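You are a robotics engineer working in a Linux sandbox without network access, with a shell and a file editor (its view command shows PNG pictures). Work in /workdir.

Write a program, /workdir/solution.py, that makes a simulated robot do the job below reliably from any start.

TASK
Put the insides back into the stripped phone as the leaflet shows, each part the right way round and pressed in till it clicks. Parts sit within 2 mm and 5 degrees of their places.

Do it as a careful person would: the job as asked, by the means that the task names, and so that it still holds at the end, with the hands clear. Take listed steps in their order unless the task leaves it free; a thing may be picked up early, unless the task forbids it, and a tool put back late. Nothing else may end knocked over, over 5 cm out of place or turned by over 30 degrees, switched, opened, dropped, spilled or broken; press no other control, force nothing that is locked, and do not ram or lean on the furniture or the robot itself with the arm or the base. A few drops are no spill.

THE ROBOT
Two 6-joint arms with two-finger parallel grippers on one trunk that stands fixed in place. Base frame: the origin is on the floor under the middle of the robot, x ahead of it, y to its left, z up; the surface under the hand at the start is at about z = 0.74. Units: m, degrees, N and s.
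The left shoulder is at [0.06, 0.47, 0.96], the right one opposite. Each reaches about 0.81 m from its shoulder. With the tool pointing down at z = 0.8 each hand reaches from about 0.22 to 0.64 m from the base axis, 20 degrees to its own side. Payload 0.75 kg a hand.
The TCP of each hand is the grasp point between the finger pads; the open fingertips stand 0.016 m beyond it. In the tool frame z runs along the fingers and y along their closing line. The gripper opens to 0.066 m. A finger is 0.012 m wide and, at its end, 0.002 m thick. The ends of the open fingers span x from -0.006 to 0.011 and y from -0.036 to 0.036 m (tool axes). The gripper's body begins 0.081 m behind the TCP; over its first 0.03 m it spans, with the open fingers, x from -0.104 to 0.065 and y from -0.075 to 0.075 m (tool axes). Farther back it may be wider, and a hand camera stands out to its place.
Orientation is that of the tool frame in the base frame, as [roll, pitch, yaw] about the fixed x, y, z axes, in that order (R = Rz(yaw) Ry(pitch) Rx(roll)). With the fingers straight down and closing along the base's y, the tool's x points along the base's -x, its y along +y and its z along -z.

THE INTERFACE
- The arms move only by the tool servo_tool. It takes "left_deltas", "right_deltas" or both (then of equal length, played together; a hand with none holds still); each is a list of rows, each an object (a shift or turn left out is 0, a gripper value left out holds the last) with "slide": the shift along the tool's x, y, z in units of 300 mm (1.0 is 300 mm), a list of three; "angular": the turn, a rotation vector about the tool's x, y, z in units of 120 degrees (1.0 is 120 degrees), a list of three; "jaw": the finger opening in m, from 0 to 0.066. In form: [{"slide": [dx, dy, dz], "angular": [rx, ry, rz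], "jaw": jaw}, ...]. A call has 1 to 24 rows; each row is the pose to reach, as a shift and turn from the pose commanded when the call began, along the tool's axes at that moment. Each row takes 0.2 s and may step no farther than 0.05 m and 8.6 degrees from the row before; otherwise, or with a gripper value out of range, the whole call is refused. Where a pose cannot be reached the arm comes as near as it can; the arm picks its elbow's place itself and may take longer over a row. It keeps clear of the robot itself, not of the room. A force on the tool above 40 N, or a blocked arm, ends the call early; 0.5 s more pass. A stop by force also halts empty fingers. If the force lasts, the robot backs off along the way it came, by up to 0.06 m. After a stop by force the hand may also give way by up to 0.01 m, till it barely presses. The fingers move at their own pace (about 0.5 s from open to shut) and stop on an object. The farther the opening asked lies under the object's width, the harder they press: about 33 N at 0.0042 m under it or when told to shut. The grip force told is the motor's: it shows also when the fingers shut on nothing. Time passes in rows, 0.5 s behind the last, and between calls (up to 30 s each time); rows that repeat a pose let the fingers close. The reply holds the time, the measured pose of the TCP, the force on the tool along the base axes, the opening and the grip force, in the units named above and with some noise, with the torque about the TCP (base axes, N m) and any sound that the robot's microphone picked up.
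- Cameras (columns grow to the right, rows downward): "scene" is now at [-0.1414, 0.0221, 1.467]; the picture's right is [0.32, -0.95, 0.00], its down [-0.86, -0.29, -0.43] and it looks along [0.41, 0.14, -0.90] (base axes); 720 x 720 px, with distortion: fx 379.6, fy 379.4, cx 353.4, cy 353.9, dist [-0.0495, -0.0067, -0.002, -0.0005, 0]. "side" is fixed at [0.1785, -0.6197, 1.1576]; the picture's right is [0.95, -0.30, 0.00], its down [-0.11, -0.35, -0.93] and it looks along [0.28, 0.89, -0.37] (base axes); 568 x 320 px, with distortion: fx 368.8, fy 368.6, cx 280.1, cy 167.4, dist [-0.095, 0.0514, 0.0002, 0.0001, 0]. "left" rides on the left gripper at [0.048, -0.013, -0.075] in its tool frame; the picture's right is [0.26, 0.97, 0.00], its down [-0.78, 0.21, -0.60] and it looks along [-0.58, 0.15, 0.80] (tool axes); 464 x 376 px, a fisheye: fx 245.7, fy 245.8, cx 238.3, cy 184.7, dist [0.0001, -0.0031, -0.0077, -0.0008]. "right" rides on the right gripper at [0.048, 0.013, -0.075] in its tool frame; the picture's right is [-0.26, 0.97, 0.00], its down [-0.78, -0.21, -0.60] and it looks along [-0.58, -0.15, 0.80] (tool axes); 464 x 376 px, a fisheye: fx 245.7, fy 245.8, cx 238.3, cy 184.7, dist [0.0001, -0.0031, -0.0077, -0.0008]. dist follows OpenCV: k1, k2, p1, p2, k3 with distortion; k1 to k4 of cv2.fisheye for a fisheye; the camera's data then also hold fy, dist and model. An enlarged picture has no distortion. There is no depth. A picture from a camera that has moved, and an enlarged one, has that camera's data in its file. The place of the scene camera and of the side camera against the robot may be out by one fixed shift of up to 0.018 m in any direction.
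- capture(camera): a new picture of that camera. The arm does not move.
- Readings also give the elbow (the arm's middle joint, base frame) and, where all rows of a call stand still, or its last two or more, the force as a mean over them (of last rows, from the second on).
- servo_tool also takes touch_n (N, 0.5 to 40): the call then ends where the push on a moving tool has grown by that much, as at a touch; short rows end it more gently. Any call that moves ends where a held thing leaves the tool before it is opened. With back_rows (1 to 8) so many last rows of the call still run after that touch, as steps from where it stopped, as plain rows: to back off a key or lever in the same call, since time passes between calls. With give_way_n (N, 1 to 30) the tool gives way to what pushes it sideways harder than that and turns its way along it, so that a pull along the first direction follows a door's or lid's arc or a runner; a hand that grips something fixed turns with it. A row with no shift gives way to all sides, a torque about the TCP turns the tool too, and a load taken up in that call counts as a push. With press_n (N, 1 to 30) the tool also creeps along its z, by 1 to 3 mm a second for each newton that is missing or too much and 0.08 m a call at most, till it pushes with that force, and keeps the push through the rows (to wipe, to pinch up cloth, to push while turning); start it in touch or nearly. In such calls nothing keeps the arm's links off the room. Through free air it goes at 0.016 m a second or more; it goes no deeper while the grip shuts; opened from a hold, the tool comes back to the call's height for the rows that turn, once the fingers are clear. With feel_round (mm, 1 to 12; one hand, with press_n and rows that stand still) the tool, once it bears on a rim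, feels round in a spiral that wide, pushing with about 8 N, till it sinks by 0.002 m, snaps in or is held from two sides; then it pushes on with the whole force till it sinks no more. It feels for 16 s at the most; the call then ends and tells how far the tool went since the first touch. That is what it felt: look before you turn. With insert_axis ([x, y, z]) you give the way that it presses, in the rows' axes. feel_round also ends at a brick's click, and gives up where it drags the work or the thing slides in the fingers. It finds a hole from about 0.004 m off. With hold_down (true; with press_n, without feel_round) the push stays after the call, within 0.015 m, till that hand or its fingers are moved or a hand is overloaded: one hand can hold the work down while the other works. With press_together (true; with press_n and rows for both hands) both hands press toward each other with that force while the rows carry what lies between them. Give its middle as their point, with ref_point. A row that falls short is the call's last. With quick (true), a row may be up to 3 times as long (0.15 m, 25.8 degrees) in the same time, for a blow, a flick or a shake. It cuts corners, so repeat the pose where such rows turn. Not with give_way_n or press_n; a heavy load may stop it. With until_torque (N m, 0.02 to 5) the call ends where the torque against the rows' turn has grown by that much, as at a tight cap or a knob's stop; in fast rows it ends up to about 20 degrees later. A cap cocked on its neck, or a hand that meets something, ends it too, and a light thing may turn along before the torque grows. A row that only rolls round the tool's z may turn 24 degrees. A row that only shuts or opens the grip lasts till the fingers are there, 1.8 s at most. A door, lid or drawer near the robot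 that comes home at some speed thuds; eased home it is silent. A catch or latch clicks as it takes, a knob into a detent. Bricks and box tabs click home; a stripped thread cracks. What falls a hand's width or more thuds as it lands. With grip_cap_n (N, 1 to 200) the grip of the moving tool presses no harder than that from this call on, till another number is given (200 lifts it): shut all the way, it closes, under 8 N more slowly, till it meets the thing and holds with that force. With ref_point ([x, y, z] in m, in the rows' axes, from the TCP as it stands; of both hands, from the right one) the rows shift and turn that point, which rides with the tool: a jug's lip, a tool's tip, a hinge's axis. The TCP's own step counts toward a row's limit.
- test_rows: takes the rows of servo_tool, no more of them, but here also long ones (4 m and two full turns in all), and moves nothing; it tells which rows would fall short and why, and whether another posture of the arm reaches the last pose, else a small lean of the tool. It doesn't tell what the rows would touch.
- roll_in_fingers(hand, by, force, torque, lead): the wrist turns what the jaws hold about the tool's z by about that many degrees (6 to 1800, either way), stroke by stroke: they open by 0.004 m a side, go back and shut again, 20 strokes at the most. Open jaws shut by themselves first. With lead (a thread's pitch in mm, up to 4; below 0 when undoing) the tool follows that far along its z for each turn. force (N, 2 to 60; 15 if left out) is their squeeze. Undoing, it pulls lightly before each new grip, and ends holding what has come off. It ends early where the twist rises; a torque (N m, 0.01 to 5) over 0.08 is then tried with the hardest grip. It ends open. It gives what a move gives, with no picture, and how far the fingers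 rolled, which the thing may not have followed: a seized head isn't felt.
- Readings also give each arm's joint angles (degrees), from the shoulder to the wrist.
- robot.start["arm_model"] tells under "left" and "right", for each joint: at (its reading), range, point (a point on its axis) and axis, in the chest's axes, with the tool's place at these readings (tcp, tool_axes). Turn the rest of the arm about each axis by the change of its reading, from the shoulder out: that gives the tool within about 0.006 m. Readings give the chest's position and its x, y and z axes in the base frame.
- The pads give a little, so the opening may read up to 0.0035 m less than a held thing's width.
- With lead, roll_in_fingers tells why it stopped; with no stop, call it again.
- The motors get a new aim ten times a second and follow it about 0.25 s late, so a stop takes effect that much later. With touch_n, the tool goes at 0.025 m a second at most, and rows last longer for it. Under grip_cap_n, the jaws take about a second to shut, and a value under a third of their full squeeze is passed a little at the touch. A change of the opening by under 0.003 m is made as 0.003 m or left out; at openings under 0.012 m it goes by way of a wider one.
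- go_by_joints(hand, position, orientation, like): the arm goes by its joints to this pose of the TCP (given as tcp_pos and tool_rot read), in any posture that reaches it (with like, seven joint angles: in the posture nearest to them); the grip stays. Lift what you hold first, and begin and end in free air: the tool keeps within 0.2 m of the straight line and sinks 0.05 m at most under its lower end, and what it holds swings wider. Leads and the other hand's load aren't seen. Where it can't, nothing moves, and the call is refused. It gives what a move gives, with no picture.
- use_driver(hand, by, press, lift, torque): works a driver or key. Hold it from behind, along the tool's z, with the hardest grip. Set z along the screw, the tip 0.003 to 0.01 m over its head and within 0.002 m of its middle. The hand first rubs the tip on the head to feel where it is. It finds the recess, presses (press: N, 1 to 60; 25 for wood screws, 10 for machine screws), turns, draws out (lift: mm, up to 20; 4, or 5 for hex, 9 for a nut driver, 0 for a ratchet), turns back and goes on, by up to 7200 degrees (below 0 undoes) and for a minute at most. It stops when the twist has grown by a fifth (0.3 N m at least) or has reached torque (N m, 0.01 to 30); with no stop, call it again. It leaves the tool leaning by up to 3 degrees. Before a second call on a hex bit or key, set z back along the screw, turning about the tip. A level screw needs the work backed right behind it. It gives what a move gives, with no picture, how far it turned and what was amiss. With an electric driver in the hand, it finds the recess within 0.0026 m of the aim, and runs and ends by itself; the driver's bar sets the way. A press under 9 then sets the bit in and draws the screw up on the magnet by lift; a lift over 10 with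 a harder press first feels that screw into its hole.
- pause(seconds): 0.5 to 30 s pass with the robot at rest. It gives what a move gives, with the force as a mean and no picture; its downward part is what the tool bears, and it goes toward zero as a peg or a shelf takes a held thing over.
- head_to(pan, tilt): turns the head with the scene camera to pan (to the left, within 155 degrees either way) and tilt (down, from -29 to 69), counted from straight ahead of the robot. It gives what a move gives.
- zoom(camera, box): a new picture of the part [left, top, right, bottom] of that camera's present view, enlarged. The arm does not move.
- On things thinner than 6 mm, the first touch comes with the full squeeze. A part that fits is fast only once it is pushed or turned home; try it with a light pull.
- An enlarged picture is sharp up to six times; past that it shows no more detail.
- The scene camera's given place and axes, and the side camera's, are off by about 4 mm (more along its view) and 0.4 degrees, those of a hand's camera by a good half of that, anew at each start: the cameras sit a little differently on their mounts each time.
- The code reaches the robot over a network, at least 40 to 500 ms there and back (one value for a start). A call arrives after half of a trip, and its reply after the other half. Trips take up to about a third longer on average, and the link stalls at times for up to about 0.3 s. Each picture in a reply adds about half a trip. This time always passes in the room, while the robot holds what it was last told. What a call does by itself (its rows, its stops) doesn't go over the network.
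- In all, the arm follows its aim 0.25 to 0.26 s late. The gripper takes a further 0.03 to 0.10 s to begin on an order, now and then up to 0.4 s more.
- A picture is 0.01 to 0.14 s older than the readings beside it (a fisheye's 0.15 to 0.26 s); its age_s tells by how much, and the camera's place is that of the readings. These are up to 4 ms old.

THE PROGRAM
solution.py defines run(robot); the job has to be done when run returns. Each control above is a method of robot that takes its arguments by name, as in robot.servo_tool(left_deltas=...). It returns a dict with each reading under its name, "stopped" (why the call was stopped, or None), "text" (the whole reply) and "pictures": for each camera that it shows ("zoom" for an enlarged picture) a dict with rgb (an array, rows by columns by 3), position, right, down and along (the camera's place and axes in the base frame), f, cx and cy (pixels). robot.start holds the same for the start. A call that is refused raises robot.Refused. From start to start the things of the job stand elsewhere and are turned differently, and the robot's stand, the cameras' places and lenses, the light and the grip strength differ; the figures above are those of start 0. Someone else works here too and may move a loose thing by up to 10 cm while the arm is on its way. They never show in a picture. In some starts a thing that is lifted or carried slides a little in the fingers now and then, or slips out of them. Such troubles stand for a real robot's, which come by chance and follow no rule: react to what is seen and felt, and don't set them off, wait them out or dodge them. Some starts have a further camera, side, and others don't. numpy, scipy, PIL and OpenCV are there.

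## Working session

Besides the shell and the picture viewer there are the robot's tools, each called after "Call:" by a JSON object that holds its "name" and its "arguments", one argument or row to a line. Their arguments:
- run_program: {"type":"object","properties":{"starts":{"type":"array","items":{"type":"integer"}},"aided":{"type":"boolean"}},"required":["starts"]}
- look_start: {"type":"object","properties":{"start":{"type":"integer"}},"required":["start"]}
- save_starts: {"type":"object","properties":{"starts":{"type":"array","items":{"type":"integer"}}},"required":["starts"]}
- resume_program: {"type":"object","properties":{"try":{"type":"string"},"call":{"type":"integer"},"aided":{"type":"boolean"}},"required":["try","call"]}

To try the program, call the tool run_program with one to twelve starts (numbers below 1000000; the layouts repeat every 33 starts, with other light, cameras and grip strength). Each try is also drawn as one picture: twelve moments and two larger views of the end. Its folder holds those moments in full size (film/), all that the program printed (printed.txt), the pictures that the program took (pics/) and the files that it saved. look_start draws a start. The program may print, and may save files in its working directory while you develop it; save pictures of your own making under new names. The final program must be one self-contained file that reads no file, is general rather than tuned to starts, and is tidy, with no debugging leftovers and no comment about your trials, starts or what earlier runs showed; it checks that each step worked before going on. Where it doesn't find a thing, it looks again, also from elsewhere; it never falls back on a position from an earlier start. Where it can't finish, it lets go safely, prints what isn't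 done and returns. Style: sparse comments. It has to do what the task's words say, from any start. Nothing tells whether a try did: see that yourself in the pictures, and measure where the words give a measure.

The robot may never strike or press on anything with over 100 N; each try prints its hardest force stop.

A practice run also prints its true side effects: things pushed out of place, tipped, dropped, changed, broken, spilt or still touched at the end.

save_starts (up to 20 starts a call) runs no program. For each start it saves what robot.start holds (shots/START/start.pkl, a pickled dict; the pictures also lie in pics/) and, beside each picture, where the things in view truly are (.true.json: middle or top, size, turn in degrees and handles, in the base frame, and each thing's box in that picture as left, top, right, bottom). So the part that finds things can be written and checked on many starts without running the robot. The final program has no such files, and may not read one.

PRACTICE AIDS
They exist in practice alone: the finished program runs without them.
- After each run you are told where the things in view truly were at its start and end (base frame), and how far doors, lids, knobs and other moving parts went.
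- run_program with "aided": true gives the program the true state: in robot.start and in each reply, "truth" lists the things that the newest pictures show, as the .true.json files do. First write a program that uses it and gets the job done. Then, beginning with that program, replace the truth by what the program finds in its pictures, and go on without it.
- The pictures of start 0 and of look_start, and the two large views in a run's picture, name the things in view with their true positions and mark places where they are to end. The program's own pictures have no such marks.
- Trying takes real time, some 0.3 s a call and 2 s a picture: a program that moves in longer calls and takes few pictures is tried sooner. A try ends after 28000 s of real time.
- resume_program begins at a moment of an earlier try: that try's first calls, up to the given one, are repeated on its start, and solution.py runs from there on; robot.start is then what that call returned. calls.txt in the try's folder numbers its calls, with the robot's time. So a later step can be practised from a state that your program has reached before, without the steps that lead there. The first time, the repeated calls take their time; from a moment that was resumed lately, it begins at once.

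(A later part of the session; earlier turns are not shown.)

View /workdir/tmp/m.png

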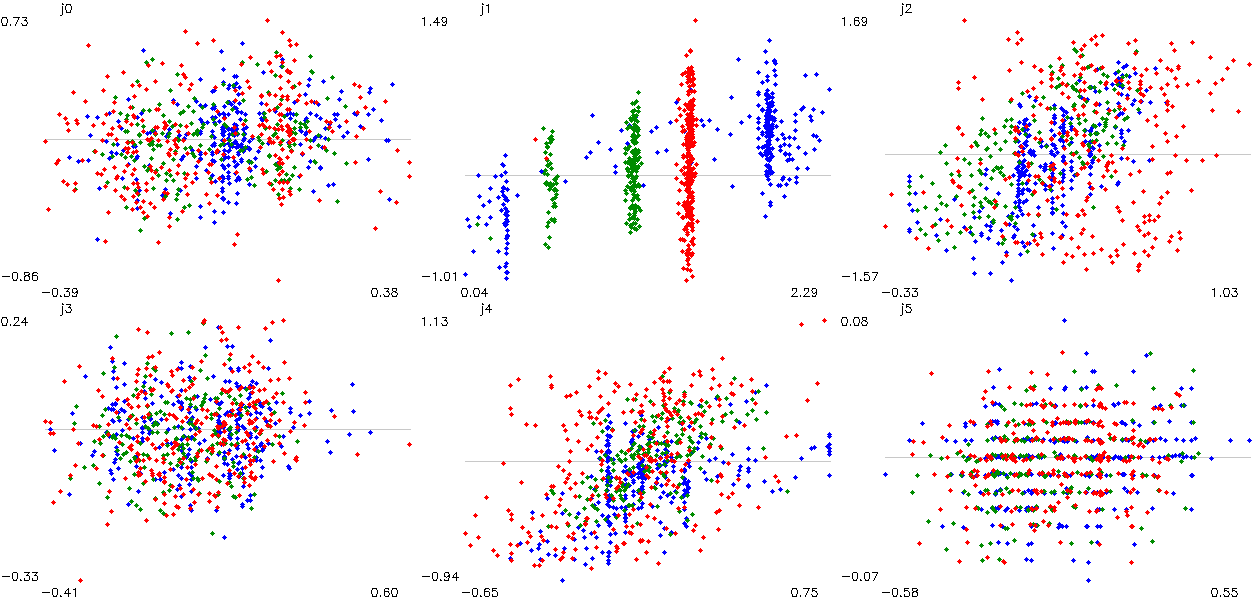

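```bash
cd /workdir && cat mk.sh && cat src/a_geom.py src/b_models.py
```

```text
#!/bin/sh
cd /workdir; for f in src/*.py "$@"; do cat $f; echo; echo; done > solution.py; python3 -m py_compile solution.py
"""Refits the thirteen parts of a stripped phone in the leaflet's order.

Lengths are in mm and poses are 4 x 4 matrices.  The arms' readings are too coarse for the pockets,
so every grasp and every placing is aimed by fitting edge models to enlarged hand-camera pictures.
"""
import cv2
import numpy as np
from scipy.spatial.transform import Rotation

inv = np.linalg.inv
norm = np.linalg.norm


def pose(p=(0, 0, 0), R=None):
    T = np.eye(4)
    T[:3, 3] = p
    if R is not None:
        T[:3, :3] = R
    return T


def rot(v):
    return cv2.Rodrigues(np.array(v, float))[0]


def rotvec(R):
    return Rotation.from_matrix(R[:3, :3]).as_rotvec()


def flat(x=0.0, y=0.0, z=0.0, yaw=0.0):
    return pose((x, y, z), rot((0, 0, np.radians(yaw))))


def yaw_of(T):
    return np.degrees(np.arctan2(T[1, 0] - T[0, 1], T[0, 0] + T[1, 1]))


def tilt_of(T):
    return np.degrees(np.arccos(np.clip(T[2, 2], -1, 1)))


def apply(T, P):
    return np.asarray(P, float) @ T[:3, :3].T + T[:3, 3]


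def twist(T):
    return np.r_[T[:3, 3], rotvec(T)]


def untwist(d):
    return pose(d[:3], rot(d[3:]))


def wrap(angle):
    return (angle + 180) % 360 - 180


def corners(w, h, z=0.0):
    return np.array([(a * w / 2, b * h / 2, z) for a, b in ((-1, -1), (1, -1), (1, 1), (-1, 1))])


ORANGE, GOLD, BLACK, GLASS = (230, 125, 40), (200, 160, 50), (45, 42, 45), (55, 55, 110)
STEEL, GREY, WHITE = (175, 170, 180), (130, 128, 132), (205, 198, 198)


def plug(y, w, h, z):
    return [(0, y, w, h, 0, z, z, ORANGE), (0, y, 0.61 * w, 0.63 * h, 0, z + 0.2, z + 0.25, GOLD)]


def grille(y, w, count, z):
    return [(0, y + 1.81 * i, w, 0.92, 0, z, z + 0.1, GREY) for i in range(count)]


def camera_module(w, h, top, colour, lens):
    return [(0, 0, w, h, 1, 0.35, top - 1, colour), (0, 2, lens, lens, lens, top - 0.8, top, BLACK),
            (0, 2, 0.575 * lens, 0.575 * lens, lens, top + 0.2, top + 0.2, GLASS)
            ] + plug(2 - h / 2, 0.69 * w, 3.2, top - 0.8)


# Each part is a stack of slabs (x, y, width, length, corner radius, foot, top, colour), its body first.
SHAPES = {
    "main board": [(0, 0, 34, 46, 1, 0.3, 2.0, (40, 110, 65)), (-4, -12, 18, 11, 0.3, 3.4, 3.5, STEEL),
                   (3, 8, 14, 14, 0.3, 2.1, 3.35, BLACK), (12.5, -12, 3, 11, 0, 3.5, 3.5, GOLD),
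                   (-11, 17, 7, 3, 0, 3.5, 3.5, GOLD)],
    "charging board": [(0, 0, 11, 54, 1, 0.3, 2.0, (45, 80, 150)), (0, -17, 5, 5, 0.3, 2.1, 3.3, BLACK),
                       (1.5, 0, 8, 9, 0.3, 3.1, 3.45, STEEL), (-2, 18, 3, 9, 0, 3.45, 3.45, GOLD)],
    "earpiece": [(0, 0, 9, 22, 1, 0.3, 4.35, BLACK)] + plug(8.15, 6.25, 4.4, 4.55) + grille(-8.1, 5.35, 6, 4.55),
    "front camera": camera_module(9, 16, 5, (170, 50, 40), 7.1),
    "main camera": camera_module(15, 18, 7, (150, 145, 155), 11.1),
    "wide camera": camera_module(13, 18, 6.5, (170, 135, 40), 10.25),
    "zoom camera": camera_module(12, 18, 6.5, WHITE, 9.5),
    "loudspeaker": [(0, 0, 13, 34, 1, 0.3, 3.35, BLACK)] + plug(14.15, 9.1, 4.4, 3.55) + grille(-14.1, 7.8, 10, 3.55),
    "vibration motor": [(0, 0, 13, 24, 1, 0.3, 3.35, WHITE)] + plug(-9.15, 9, 4.3, 3.55),
    "battery": [(0, 0, 67.8, 57.8, 2, 0.8, 3.7, BLACK), (-28, 0, 10, 56, 1, 4.25, 4.3, (230, 190, 40))],
    "board shield": [(0, 0, 32, 44, 1.5, 0.3, 1.4, STEEL), (-7, -10, 12, 18, 1, 1.6, 1.6, BLACK)],
    "speaker cover": [(0, 0, 25, 56, 2, 0.3, 1.35, GREY), (6, -17, 8, 14, 1, 1.6, 1.6, GOLD)],
    "charging coil": [(0, 0, 46, 46, 5, 0.2, 1.0, BLACK), (0, 0, 40.85, 40.85, 41, 1.15, 1.15, ORANGE),
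                      (0, 0, 20.9, 20.9, 21, 1.2, 1.2, BLACK), (-19, -17, 6, 8, 0, 1.15, 1.15, ORANGE)],
}

# The leaflet's order, and each part's place in the phone's frame.
PLACES = {
    "main board": (-45, -9.5), "charging board": (67, 0), "front camera": (-68.5, -22), "earpiece": (-68.5, 1),
    "main camera": (-65, 24.5), "wide camera": (-49, 24.5), "zoom camera": (-34.5, 24.5),
    "vibration motor": (53, 19), "loudspeaker": (53, -15), "battery": (9.5, 0),
    "charging coil": (9.5, 0), "speaker cover": (60, 0), "board shield": (-45, -9.5),
}
COVERS = ("charging coil", "speaker cover", "board shield")
FLOOR, RIBS, RIM = 3.0, 4.8, 7.5
```

```bash
cd /workdir && cat src/c_vision.py src/c_wmodels.py
```

```text
class Edges:
    """Points along a model's edges, with the colour step expected from inside to outside.

    `side` is 1 where a point shows only if the wall over it faces the camera, -1 where it shows only
    if the wall under it faces away, and 0 where it always shows.
    """

    def __init__(self, point, along, out, step, side):
        self.point, self.along, self.out, self.step, self.side = point, along, out, step, side

    def fields(self):
        return self.point, self.along, self.out, self.step, self.side

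    def __len__(self):
        return len(self.point)

    def __getitem__(self, keep):
        return Edges(*(a[keep] for a in self.fields()))

    def moved(self, T):
        R = T[:3, :3]
        return Edges(apply(T, self.point), self.along @ R.T, self.out @ R.T, self.step, self.side)

    @staticmethod
    def join(many):
        return Edges(*(np.concatenate(a) for a in zip(*(e.fields() for e in many))))

    @staticmethod
    def round(slab, z, spacing, step=(0, 0, 0), side=0):
        x, y, w, h, r = slab[:5]
        if r >= w / 2:
            n = max(12, int(np.pi * round(w) / spacing))
            a = np.arange(n) * 2 * np.pi / n
            out = np.c_[np.cos(a), np.sin(a), 0 * a]
            point = out * w / 2
        else:
            point, out = [], []
            for nx, ny in ((1, 0), (0, 1), (-1, 0), (0, -1)):
                length = (h if nx else w) - 2 * max(r, 0.3)
                n = max(2, int(round(length) / spacing))
                for t in ((np.arange(n) + 0.5) / n - 0.5) * length:
                    point.append((nx * w / 2 - ny * t, ny * h / 2 + nx * t, 0))
                    out.append((nx, ny, 0))
            point, out = np.array(point), np.array(out, float)
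        return Edges(point + (x, y, z), np.cross((0, 0, 1), out), out,
                     np.tile(np.array(step, float), (len(out), 1)), np.full(len(out), side))


def hidden_by(box, T, points, eye):
    """Which points the box (low corner, high corner) at pose T hides from the eye."""
    back = inv(T)
    p = apply(back, points)
    d = apply(back, eye) - p
    d[np.abs(d) < 1e-9] = 1e-9
    a, b = (np.array(box[0]) - p) / d, (np.array(box[1]) - p) / d
    near, far = np.minimum(a, b).max(1), np.maximum(a, b).min(1)
    return (near < far) & (far > 0)


class View:
    """An enlarged, undistorted picture; `free` marks the pixels that no finger covers."""

    def __init__(self, picture):
        self.rgb = np.asarray(picture["rgb"])
        self.f, self.centre = picture["f"], np.array([picture["cx"], picture["cy"]])
        self.image = cv2.GaussianBlur(self.rgb.astype(np.float32), (0, 0), 0.7)
        self.free = np.ones(self.rgb.shape[:2], np.uint8)

    def pixels(self, P):
        return self.f * P[..., :2] / np.maximum(P[..., 2:], 1.0) + self.centre

    def cover(self, P, margin):
        hull = cv2.convexHull(np.clip(self.pixels(P), -2e4, 2e4).round().astype(np.int32))
        cv2.fillConvexPoly(self.free, hull, 0)
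        cv2.polylines(self.free, [hull], True, 0, 2 * int(margin) + 1)

    def shows(self, uv):
        rows, cols = self.free.shape
        u, v = uv.round().astype(int).T
        inside = (u > 3) & (v > 3) & (u < cols - 4) & (v < rows - 4)
        return inside & (self.free[np.clip(v, 0, rows - 1), np.clip(u, 0, cols - 1)] > 0)


class Scan:
    """The picture's colour steps across each visible edge point, within `reach` mm of it."""

    def __init__(self, view, edges, T, reach):
        P = apply(T, edges.point)
        keep = view.shows(view.pixels(P)) & (P[:, 2] > 10)
        keep &= edges.side * ((edges.out @ T[:3, :3].T) * P).sum(1) <= 0
        self.view, self.index, self.edges = view, np.flatnonzero(keep), edges[keep]
        if not len(self.index):
            return
        e = self.edges.moved(T)
        self.uv = view.pixels(e.point)
        t = view.pixels(e.point + 0.1 * e.along) - self.uv
        t /= norm(t, axis=1, keepdims=True) + 1e-12
        n = t[:, ::-1] * (1, -1)
        self.normal = n * np.sign(((view.pixels(e.point + 0.1 * e.out) - self.uv) * n).sum(1))[:, None]
        self.scale = view.f / np.median(e.point[:, 2])
        self.half = int(reach * self.scale) + 3
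        across = np.arange(-self.half - 1, self.half + 2)
        grid = self.uv[:, None] + self.normal[:, None] * across[None, :, None]
        colour = sum(cv2.remap(view.image, (grid + k * t[:, None]).astype(np.float32), None, cv2.INTER_CUBIC,
                               borderMode=cv2.BORDER_REPLICATE) for k in (-1.6, 0, 1.6)) / 3
        slope = (colour[:, 2:] - colour[:, :-2]) / 2
        size = norm(slope, axis=2)
        agrees = (slope * e.step[:, None]).sum(2) >= 0.1 * size * norm(e.step, axis=1)[:, None]
        agrees &= view.shows(grid[:, 1:-1].reshape(-1, 2)).reshape(size.shape)
        a, b, c = size[:, :-2], size[:, 1:-1], size[:, 2:]
        peak = np.where((b > a) & (b >= c) & agrees[:, 1:-1] & (b > 1.5), b, 0)
        best = np.argsort(-peak, axis=1)[:, :6]
        offset = across[2:-2] + np.clip(0.5 * (a - c) / np.minimum(a - 2 * b + c, -1e-6), -0.5, 0.5)
        self.offset = np.take_along_axis(offset, best, 1)
        strength = np.take_along_axis(peak, best, 1)
        self.strength = strength ** 2 / (strength ** 2 + 25) * (strength / (strength[:, :1] + 1e-6)) ** 0.5

    def shift(self, T):
        """How far each point has moved across its edge (px) at pose T, and the Jacobian of that."""
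        P = apply(T, self.edges.point)
        g = np.c_[self.normal, -(self.normal * P[:, :2]).sum(1) / P[:, 2]] * (self.view.f / P[:, 2:]) @ T[:3, :3]
        return ((self.view.pixels(P) - self.uv) * self.normal).sum(1), np.c_[g, np.cross(self.edges.point, g)]

    def nearest(self, shift, sigma):
        gap = self.offset - shift[:, None]
        weight = self.strength * np.exp(-0.5 * (gap / max(sigma * self.scale, 0.8)) ** 2)
        k = weight.argmax(1)[:, None]
        return np.take_along_axis(gap, k, 1)[:, 0], np.take_along_axis(weight, k, 1)[:, 0]


class Fit:
    """The pose of an edge model in the camera.

    `slack` says how far (mm, degrees) it may be expected to lie from `prior` along its own axes.
    """

    def __init__(self, views, edges, T, reach, slack, prior=None):
        prior = T if prior is None else prior
        hold = np.diag(np.r_[slack[:3], np.radians(slack[3:])] ** -2.0)
        self.T, self.share, self.count, self.info = T, 0.0, 0, hold
        self.found, self.seen = np.zeros(len(edges), bool), np.zeros(len(edges), bool)
        while True:
            scans = [s for s in (Scan(v, edges, T, reach) for v in views) if len(s.index)]
            if not scans:
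                return
            last = reach <= 0.5
            for sigma in np.geomspace(reach / 2, 0.07 if last else reach / 7, 6):
                info, pull = hold.copy(), hold @ twist(inv(T) @ prior)
                for scan in scans:
                    shift, J = scan.shift(T)
                    gap, weight = scan.nearest(shift, sigma)
                    weight /= (0.7 + 0.08 * scan.scale) ** 2 + 4 * ((sigma - 0.07) * scan.scale) ** 2
                    info += J.T @ (J * weight[:, None])
                    pull += J.T @ (gap * weight)
                T = T @ untwist(np.linalg.solve(info, pull))
            if last:
                break
            reach = max(reach / 2.5, 0.5)
        for scan in scans:
            self.seen[scan.index] = True
            self.found[scan.index] |= scan.nearest(scan.shift(T)[0], 0.12)[1] > 0.2
        self.T, self.info, self.count = T, info, int(self.found.sum())
        self.share = self.count / self.seen.sum()



def candidates(view, edges, T, radius, turn, cell, scales=(1.0,), count=4):
    """Likely poses of a model in the camera, within `radius` mm and `turn` degrees of T in its plane."""
    level, eye = np.median(edges.point[:, 2]), inv(T)[:3, 3]
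    size = int(1.25 * norm(edges.point[:, :2], axis=1).max() / cell) + 4
    half = size + int(radius / cell) + 1
    K = np.array([[view.f, 0, view.centre[0]], [0, view.f, view.centre[1]], [0, 0, 1]])
    H = K @ np.c_[cell * T[:3, :2], apply(T, (-half * cell, -half * cell, level))]
    blurred = cv2.GaussianBlur(view.image, (0, 0), 0.4 * cell * view.f / norm(eye))
    top, free = (cv2.warpPerspective(a, H, (2 * half + 1,) * 2, flags=cv2.WARP_INVERSE_MAP | cv2.INTER_LINEAR)
                 for a in (blurred, view.free))
    slope = cv2.Sobel(top, -1, 1, 0) + 1j * cv2.Sobel(top, -1, 0, 1)
    slope *= cv2.erode(free, np.ones((5, 5)))[..., None] / np.hypot(norm(slope, axis=2, keepdims=True), 60)
    doubled = np.dstack([slope, (slope ** 2).sum(2)]).astype(np.complex64)
    planes = [cv2.GaussianBlur(a, (0, 0), 0.6) for a in (doubled.real, doubled.imag)]
    stride = np.degrees(2.4 / size)
    found = []
    for yaw in np.linspace(-turn, turn, 2 * round(turn / stride) + 1) if turn > stride / 2 else [0.0]:
        e = edges.moved(flat(yaw=yaw))
        e = e[e.side * (e.out * (e.point - eye)).sum(1) <= 0]
        at = e.point + (eye - e.point) * ((level - e.point[:, 2]) / (eye[2] - e.point[:, 2]))[:, None]
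        out = e.out[:, :1] + 1j * e.out[:, 1:2]
        value = np.c_[e.step / (norm(e.step, axis=1, keepdims=True) + 1e-9) * out, out ** 2]
        for scale in scales:
            stencil = np.zeros((2 * size + 1, 2 * size + 1, 4), np.complex64)
            u, v = np.clip(np.round(at[:, :2] * scale / cell).astype(int) + size, 0, 2 * size).T
            np.add.at(stencil, (v, u), value / len(e))
            score = sum(cv2.matchTemplate(a, b.copy(), cv2.TM_CCORR)
                        for a, b in zip(planes, (stencil.real, stencil.imag)))
            v, u = np.nonzero(score == cv2.dilate(score, np.ones((5, 5))))
            for k in np.argsort(-score[v, u])[:count]:
                found.append((score[v[k], u[k]], (u[k] + size - half) * cell, (v[k] + size - half) * cell, yaw, scale))
    best = []
    for c in sorted(found, reverse=True):
        if len(best) < count and all(np.hypot(c[1] - b[1], c[2] - b[2]) > 3 * cell or abs(wrap(c[3] - b[3])) > 3 * stride
                                     for b in best):
            best.append(c)
    poses = [T @ flat(x, y, level, yaw) for _, x, y, yaw, _ in best]
    return [pose(P[:3, 3] / b[4], P[:3, :3]) @ flat(z=-level) for P, b in zip(poses, best)]


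class Model:
    """A thing's edges, with the boxes (low corner, high corner) that it fills."""

    def __init__(self, edges, boxes=()):
        self.edges, self.boxes = Edges.join(edges), list(boxes)
        self.radius = norm(self.edges.point[:, :2], axis=1).max()

    def visible(self, T, others=()):
        eye, hidden = inv(T)[:3, 3], np.zeros(len(self.edges), bool)
        for model, at in [(self, T), *others]:
            for box in model.boxes:
                hidden |= hidden_by(box, inv(T) @ at, self.edges.point, eye)
        return self.edges[~hidden]


def part_model(name):
    body, *details = SHAPES[name]
    spacing = np.clip(max(body[2:4]) / 45, 0.5, 1)
    edges = [Edges.round(body, body[5], spacing, side=1), Edges.round(body, body[6], spacing, side=-1)]
    for i, slab in enumerate(details):
        under = [s for s in SHAPES[name][:i + 1]
                 if np.all(2 * np.abs(np.subtract(s[:2], slab[:2])) + slab[2:4] <= s[2:4])]
        step = np.subtract(under[-1][7], slab[7])
        edges += [Edges.round(slab, slab[5], spacing, step, 1), Edges.round(slab, slab[6], spacing, step, -1)]
    boxes = []
    for x, y, w, h, r, foot, top, _ in SHAPES[name]:
        half = np.array([w, h]) / 2 - 0.3 * min(r, w / 2) - 0.05
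        if top - foot > 0.5:
            boxes.append(((*((x, y) - half), foot), (*((x, y) + half), top - 0.05)))
    return Model(edges, boxes)


def phone_model():
    edges = [Edges.round((*at, *np.add(SHAPES[name][0][2:4], 0.7), 0), RIBS, 1, (1, 1, 1))
             for name, at in PLACES.items() if name not in COVERS]
    edges += [Edges.round((0, 0, 152, 74, 5), RIM, 1, (1, -2, 0)), Edges.round((0, 0, 147.85, 68.9, 3), RIM, 1),
              Edges.round((0, 0, 189.5, 111.6, 6), -0.5, 3)]
    for a in (-1, 1):
        edges += [Edges.round((55 * a, 44.2 * b, 23.8, 11.4, 1), 5, 1, (-1, 0, 0)) for b in (-1, 1)]
        edges += [Edges.round((83 * a, 0, 11.8, 39.9, 1), 5, 1, (-1, 0, 0)),
                  Edges.round((107.4 * a, 0, 9.2, 9.2, 9), -14, 1, (-1, -1, -1))]
    return Model(edges, [((-75.9, -36.9, 0), (75.9, -34.6, 7.4)), ((-75.9, 34.6, 0), (75.9, 36.9, 7.4)),
                         ((-75.9, -36.9, 0), (-74.1, 36.9, 7.4)), ((74.1, -36.9, 0), (75.9, 36.9, 7.4)),
                         ((-94, -54, -20), (94, 54, -1))])


def finger(side, opening, up):
    """A finger's section at a height over its tip: inner near, inner far, outer far and outer near corner."""
    inner, outer = opening / 2 - 0.09 + 0.097 * up, opening / 2 + 1.58 + 0.464 * up
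    near, far = -5 - 0.185 * up, 5 + 0.353 * up
    return np.array([(near, inner, up), (far, inner, up), (far, outer, up), (near, outer, up)]) * (1, side, 1)


def finger_edges(opening):
    edges = []
    for s in (-1, 1):
        low, high, inward = finger(s, opening, 0), finger(s, opening, 22), (0, -s, 0.097)
        for a, b, out, side, n in ((low[3], high[3], (-1, s, 0), 0, 22), (low[0], low[3], (-1, 0, -1), 0, 3),
                                   (low[0], low[1], inward, 1, 16), (low[1], high[1], inward, 1, 22),
                                   (low[0], high[0], inward, -1, 22)):
            edges.append(Edges(np.linspace(a, b, n + 2)[1:-1], np.tile((b - a) / norm(b - a), (n, 1)),
                               np.tile(np.array(out, float), (n, 1)), np.ones((n, 3)), np.full(n, side)))
    return Edges.join(edges)


PARTS = {name: part_model(name) for name in PLACES}
PHONE = phone_model()
```

```bash
cd /workdir && cat src/d_arm.py src/e_hand.py dev/logmix.py dev/x_common.py dev/x1.py tmp/lib.py
```

```text
TIP = pose((4, 0, 16), np.diag([-1.0, 1, -1]))
JOINTS = [0, 1, 3, 4, 5, 6]
BAND = np.radians([0.15, 0.85, 0.25, 0.13, 0.17, 0.18])


def turn(axis, u, v):
    return np.arctan2(axis @ np.cross(u, v), u @ v - (axis @ u) * (axis @ v))


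class Chain:
    """An arm's kinematics, out to the tip frame: between the fingertips, z up the fingers, y across."""

    def __init__(self, model, chest):
        self.at, self.range = np.radians(model["at"])[JOINTS], np.radians(model["range"])[JOINTS]
        self.point = apply(chest, 1000 * np.array(model["point"])[JOINTS])
        self.axis = np.array(model["axis"])[JOINTS] @ chest[:3, :3].T
        self.axis /= norm(self.axis, axis=1, keepdims=True)
        axes = Rotation.from_matrix(np.transpose(model["tool_axes"])).as_matrix()
        self.home = chest @ pose(1000 * np.array(model["tcp"]), axes) @ TIP
        self.shoulder, self.wrist = self.point[1], apply(inv(self.home), self.point[4])

    def links(self, q):
        T, axes, points = np.eye(4), [], []
        for axis, point, angle in zip(self.axis, self.point, q - self.at):
            axes.append(T[:3, :3] @ axis)
            points.append(apply(T, point))
            R = rot(axis * angle)
            T = T @ pose(point - R @ point, R)
        return T @ self.home, np.array(axes), np.array(points)

    def solve(self, T):
        """Joint angles for a tip pose, or None where it is out of reach."""
        a, upper, fore = self.axis, self.point[2] - self.shoulder, self.point[4] - self.point[2]
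        w = apply(T, self.wrist) - self.shoulder
        bend = (w @ w - upper @ upper - fore @ fore) / (2 * norm(upper) * norm(fore))
        if abs(bend) > 0.975:
            return None
        d = np.zeros(6)
        d[0] = turn(a[0], upper + fore, w)
        d[2] = np.arccos(bend) - turn(a[2], upper, fore)
        d[1] = turn(a[1], upper + rot(a[2] * d[2]) @ fore, rot(-a[0] * d[0]) @ w)
        R = (rot(a[0] * d[0]) @ rot(a[1] * d[1]) @ rot(a[2] * d[2])).T @ T[:3, :3] @ self.home[:3, :3].T
        d[4] = np.arccos(np.clip(a[3] @ R @ a[5], -1, 1)) - turn(a[4], a[3], a[5])
        d[3] = turn(a[3], rot(a[4] * d[4]) @ a[5], R @ a[5])
        d[5] = turn(a[5], a[4], (rot(a[3] * d[3]) @ rot(a[4] * d[4])).T @ R @ a[4])
        q = np.radians(wrap(np.degrees(self.at + d)))
        return q if np.all((q > self.range[:, 0] + 0.02) & (q < self.range[:, 1] - 0.02)) else None


class Arm(Chain):
    """Drives the readings to a pose, allowing for the band within which each joint sticks."""

    def __init__(self, robot, hand):
        start = robot.start
        super().__init__(start["arm_model"][hand],
                         pose(1000 * np.array(start["chest position"]), np.transpose(start["chest axes"])))
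        self.robot, self.hand = robot, hand
        self.sag, self.band = np.radians([0, 1.2, 0.25, 0, 0.05, 0]), BAND
        self.extra = np.zeros(6)
        self.read(start)
        self.aim = self.q - self.sag

    def read(self, reply):
        def value(name):
            return np.array(reply[f"{self.hand}_{name}"], float)

        self.reply, self.angles, self.force = reply, value("joint angles"), value("ft_force")
        self.width, self.squeeze = 1000 * value("gripper_width"), value("gripper_force")
        tcp = pose(1000 * value("tcp_pos"), Rotation.from_euler("xyz", value("tool_rot"), degrees=True).as_matrix())
        q = np.radians(self.angles[JOINTS])
        T, axes, points = self.links(q)
        T = T @ inv(TIP)
        J = np.vstack([np.cross(axes, T[:3, 3] - points).T, np.degrees(axes.T), np.degrees(np.eye(6))])
        off = np.r_[(tcp - T)[:3, 3], np.degrees(rotvec(tcp @ inv(T))), np.zeros(6)]
        self.q = q + np.linalg.lstsq(J, off, rcond=None)[0]
        self.tip = self.links(self.q)[0]

    def command(self, aim, wanted):
        T, before = self.links(aim)[0] @ inv(TIP), self.q
        like = self.angles.copy()
        like[JOINTS] = np.degrees(aim)
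        self.read(self.robot.go_by_joints(
            hand=self.hand, position=(T[:3, 3] / 1000).tolist(), like=like.tolist(),
            orientation=Rotation.from_matrix(T[:3, :3]).as_euler("xyz", degrees=True).round(4).tolist()))
        self.aim, moved, way = aim, self.q - before, np.sign(wanted)
        slid = moved * way > np.radians([0.015, 0.08, 0.06, 0.06, 0.06, 0.08])
        self.extra = np.where(slid, 0, np.maximum(self.extra * way, 0) + 0.3 * BAND) * way
        if np.abs(moved).max() < 0.1:
            off = (self.q - aim - self.sag + way * self.band) * slid
            self.sag += 0.3 * off
            self.band = np.clip(self.band - 0.2 * way * off, 0.5 * BAND, 2 * BAND)

    def step(self, change):
        """Moves the joints by `change`, holding the idle ones in the middle of their bands."""
        way, centred = np.sign(change), self.q + change - self.sag
        aim = centred + way * (self.band + np.maximum(self.extra * way, 0))
        if not change[1::2].any():
            # A command that keeps the last one's orientation lands with much less scatter.
            keep = self.links(self.aim)[0]
            if np.any(np.abs(self.turned(centred, keep) - centred) > np.radians([1, 0.35, 1, 0.12, 1, 0.2])):
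                keep = self.links(centred)[0]
            aim = self.turned(aim, keep)
        self.command(aim, change)

    def turned(self, q, T):
        q = q.copy()
        for _ in range(3):
            now, axes, _ = self.links(q)
            q[1::2] += np.linalg.solve(axes[1::2].T, rotvec(T @ inv(now)))
        return q

    def error(self, T, point):
        return np.r_[apply(T, point) - apply(self.tip, point), np.degrees(rotvec(T @ inv(self.tip)))]

    def nudge(self, T, within, point=(0, 0, 0)):
        """One step toward T by the joints that are worth unsticking for it."""
        _, axes, points = self.links(self.q)
        J = np.vstack([np.cross(axes, apply(self.tip, point) - points).T, np.degrees(axes.T)]) / np.c_[within]
        error = self.error(T, point) / within
        best, lowest = None, np.inf
        for code in range(1, 64):
            free = (code >> np.arange(6)) & 1 > 0
            change = np.zeros(6)
            change[free] = np.linalg.lstsq(J[:, free], error, rcond=None)[0]
            left = np.abs(J @ change - error)
            cost = 0.3 * left @ left + 30 * max(left.max() - 0.85, 0) + 0.1 * free.sum() + free[1::2].any() + free[1]
            if cost < lowest:
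                best, lowest = change, cost
        self.step(best)
        return not best[1::2].any()
def camera_pose(picture):
    axes = np.c_[picture["right"], picture["down"], picture["along"]]
    return pose(1000 * np.array(picture["position"]), Rotation.from_matrix(axes).as_matrix())


class Hand(Arm):
    def __init__(self, robot, hand):
        super().__init__(robot, hand)
        self.lens = robot.start["pictures"][hand]
        self.mount = inv(self.tip) @ camera_pose(self.lens)

    @property
    def camera(self):
        return self.tip @ self.mount

    def rest(self, seconds=0.5):
        self.read(self.robot.pause(seconds=seconds))

    def rows(self, rows, **options):
        self.read(self.robot.servo_tool(**{f"{self.hand}_deltas": rows}, **options))

    def jaw(self, opening, **options):
        self.rows([{"jaw": float(np.clip(opening, 0, 66)) / 1000}] * 2, **options)

    def view(self, points):
        """An enlarged picture round points given in the camera's frame."""
        r = np.hypot(points[:, 0], points[:, 1]) + 1e-9
        uv = points[:, :2] * (np.arctan2(r, points[:, 2]) / r)[:, None] * self.lens["f"]
        uv += self.lens["cx"], self.lens["cy"]
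        low = np.clip(uv.min(0), (30, 0), (390, 290))
        high = np.clip(uv.max(0), low + 36, (440, 340))
        view = View(self.robot.zoom(camera=self.hand, box=[int(a) for a in (*low, *high)])["pictures"]["zoom"])
        return view

    def masked(self, points):
        view = self.view(points)
        for side in (-1, 1):
            hull = np.vstack([finger(side, self.width, up) for up in (0, 65)])
            view.cover(apply(inv(self.mount), hull), 2 + 0.003 * view.f)
        return view

    def calibrate(self):
        T = inv(self.mount)
        views = [self.view(apply(T @ flat(0, s * self.width / 2), np.vstack([corners(20, 18, -6), corners(20, 26, 24)])))
                 for s in (-1, 1)]
        edges = finger_edges(self.width)
        fit = max((Fit(views, edges, T @ flat(0, y, z), 3, (5, 5, 5, 0.1, 0.1, 0.1))
                   for y in (-3, 0, 3) for z in (-6, -2, 2)), key=lambda f: f.count)
        self.mount = inv(fit.T)
        return fit, views, edges
import pickle,time
LOG=[]
def save(): pickle.dump(LOG,open('log.pkl','wb'))
np.set_printoptions(precision=2,suppress=True,linewidth=200)
IMS=[]
def draw(v,E,T,im=None):
    if im is None: im=np.ascontiguousarray(v.rgb[...,::-1])
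    s=Scan(v,E,T,.5)
    if len(s.index):
      w=s.nearest(s.shift(T)[0],.12)[1]
      for u,ww in zip(s.uv,w): cv2.circle(im,tuple((u*16).astype(int)),10,(0,255,0) if ww>.2 else (0,0,255),-1,cv2.LINE_AA,4)
    return im
def show(im,tag):
    cv2.putText(im,tag,(4,14),0,.5,(0,255,255));cv2.imwrite(f'd{len(IMS):03d}.png',im);IMS.append(tag)
def tw(T): return twist(T)*[1,1,1,57.3,57.3,57.3]
def truth(r,n):
    t={t['name']:t for t in r['truth']}[n]
    return flat(*np.array(t['centre'][:2])*1000,t['foot_top_z'][0]*1000,t['yaw'])
def far(H,T): H.step(H.solve(T)-H.q)
def settle(H,T,tol,point=(0,0,0),n=25):
    for i in range(n):
        if np.all(np.abs(H.error(T,point))<tol): break
        H.nudge(T,np.array(tol),point)
    if i==n-1: print('   settle',i,H.error(T,point))
def see(H,M,W,radius,tag,area=None,others=()):
    H.rest();T=inv(H.camera)@W
    v=H.masked(apply(T,corners(*[1.5*M.radius+2*radius+8]*2) if area is None else area))
    others=[(m,inv(H.camera)@t) for m,t in others]
    cell=max(M.radius/40,.5,norm(T[:3,3])/v.f)
    C=candidates(v,M.visible(T,others),T,radius,8,cell,(.93,1,1.07)) if radius>3 else [T]
    f=max((Fit([v],M.visible(c,others),c,2.5*cell if radius>3 else radius,(10,10,10,3,3,10)) for c in C),key=lambda f:f.count)
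    show(draw(v,M.visible(f.T,others),f.T),tag);f.share<.8 and print(tag,round(f.share,2),f.count,tw(inv(T)@f.T))
    LOG.append(dict(tag=tag,view=dict(rgb=v.rgb,f=v.f,cx=v.centre[0],cy=v.centre[1]),free=v.free,T=f.T,tip=H.tip,mount=H.mount,w=H.width))
    return H.camera@f.T
def extra(r): return [l for l in r['text'].split('\n') if not l.startswith(('left_','right_','chest','head','t:'))]
def top(n): return max(s[6] for s in SHAPES[n])
def lift(H,dz):
    z=H.tip[2,3]+dz;T=flat(z=dz)@H.tip
    for i in range(4):
        far(H,T)
        if H.tip[2,3]>z-2: break
def trial(L,n,W,P,G,off,span):
    M=PARTS[n];print('#####',n,off)
    L.jaw(span+9);far(L,W@flat(z=35)@G)
    W=see(L,M,W,15,'p35');far(L,W@flat(z=8)@G)
    W=see(L,M,W,2,'p8');settle(L,W@G,[.6,.6,.4,1,1,1])
    L.jaw(0,grip_cap_n=15);h=inv(L.tip)@W
    lift(L,35)
    W=see(L,M,L.tip@h,2,'lifted');held=inv(L.tip)@W
    ray=held[:3,3]-L.mount[:3,3];held[:3,3]+=ray*(h[2,3]-held[2,3])/ray[2];print('held',tw(held@G))
    S=flat(*PLACES[n]);A=apply(S,corners(40+span,40+span,5));pt=held[:3,3]
    far(L,P@S@flat(z=30)@inv(held))
    P=see(L,PHONE,P,15,'ph30',others=[(M,L.tip@held)])
    far(L,P@S@flat(z=12)@inv(held))
    P=see(L,PHONE,P,2,'ph12',A,others=[(M,L.tip@held)])
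    for z,t in ((8.5,.5),(6,.2)):
        settle(L,P@S@flat(off[0],off[1],z)@inv(held),[t,t,.4,1,1,.5],pt)
        P=see(L,PHONE,P,1,f'ph{z}',A,others=[(M,L.tip@held)])
    print('  part in pocket',tw(inv(P@S)@L.tip@held))
    L.jaw(span+3.5)
    def state(tag):
        nonlocal P
        P=see(L,PHONE,P,2.5,tag,A,others=[(M,P@S@flat(z=3))]);W=see(L,M,P@S@flat(z=3),2.5,tag);print('  ==',tag,tw(inv(P@S)@W))
    state('released')
    lift(L,12);state('up');L.jaw(0)
    settle(L,P@S@flat(0,0,top(n)+7,90),[.6,.6,.6,1,1,1])
    for F in (4,10,20,30):
        L.rows([{}]*10,press_n=F);print('press',F,L.reply.get('left_mean force'),tw(inv(P@S)@L.tip)[:3],extra(L.reply)[1:])
    far(L,P@S@flat(0,0,25,90));L.jaw(span+9);state('end')
    lift(L,15)
    return P
def run(robot):
    L,R=Hand(robot,'left'),Hand(robot,'right')
    far(R,flat(330,-350,980))
    P=truth(robot.start,'stripped phone frame')
    far(L,flat(360,350,800));L.rest();L.calibrate()
    for n,z,off in (('main board',.5,(0,0)),('main camera',3,(0,0)),('wide camera',3,(0,-.9)),('zoom camera',3,(1.5,0))):
        P=trial(L,n,truth(robot.start,n),P,flat(0,0,z,90),off,SHAPES[n][0][2])
    save()
import pickle,glob,sys
for _f in sorted(glob.glob('/workdir/src/*.py')): exec(open(_f).read())
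from mont import mont
from plot import plot
np.set_printoptions(precision=2,suppress=True,linewidth=200)
def campic(p): return pose(np.array(p['position'])*1000,Rotation.from_matrix(np.c_[p['right'],p['down'],p['along']]).as_matrix())
def draw(v,E,T,k=1,im=None):
    if im is None: im=cv2.resize(np.ascontiguousarray(v.rgb[...,::-1]),None,fx=k,fy=k)
    s=Scan(v,E,T,.5)
    if len(s.index):
      w=s.nearest(s.shift(T)[0],.12)[1]
      for u,ww in zip(s.uv,w): cv2.circle(im,tuple((((u+.5)*k-.5)*16).astype(int)),12,(0,255,0) if ww>.2 else (0,0,255),-1,cv2.LINE_AA,4)
    return im
def tw(T): return twist(T)*[1,1,1,57.3,57.3,57.3]
class Rb:
    def __init__(s,n): s.start=pickle.load(open(f'/workdir/shots/{n}/start.pkl','rb'))
```

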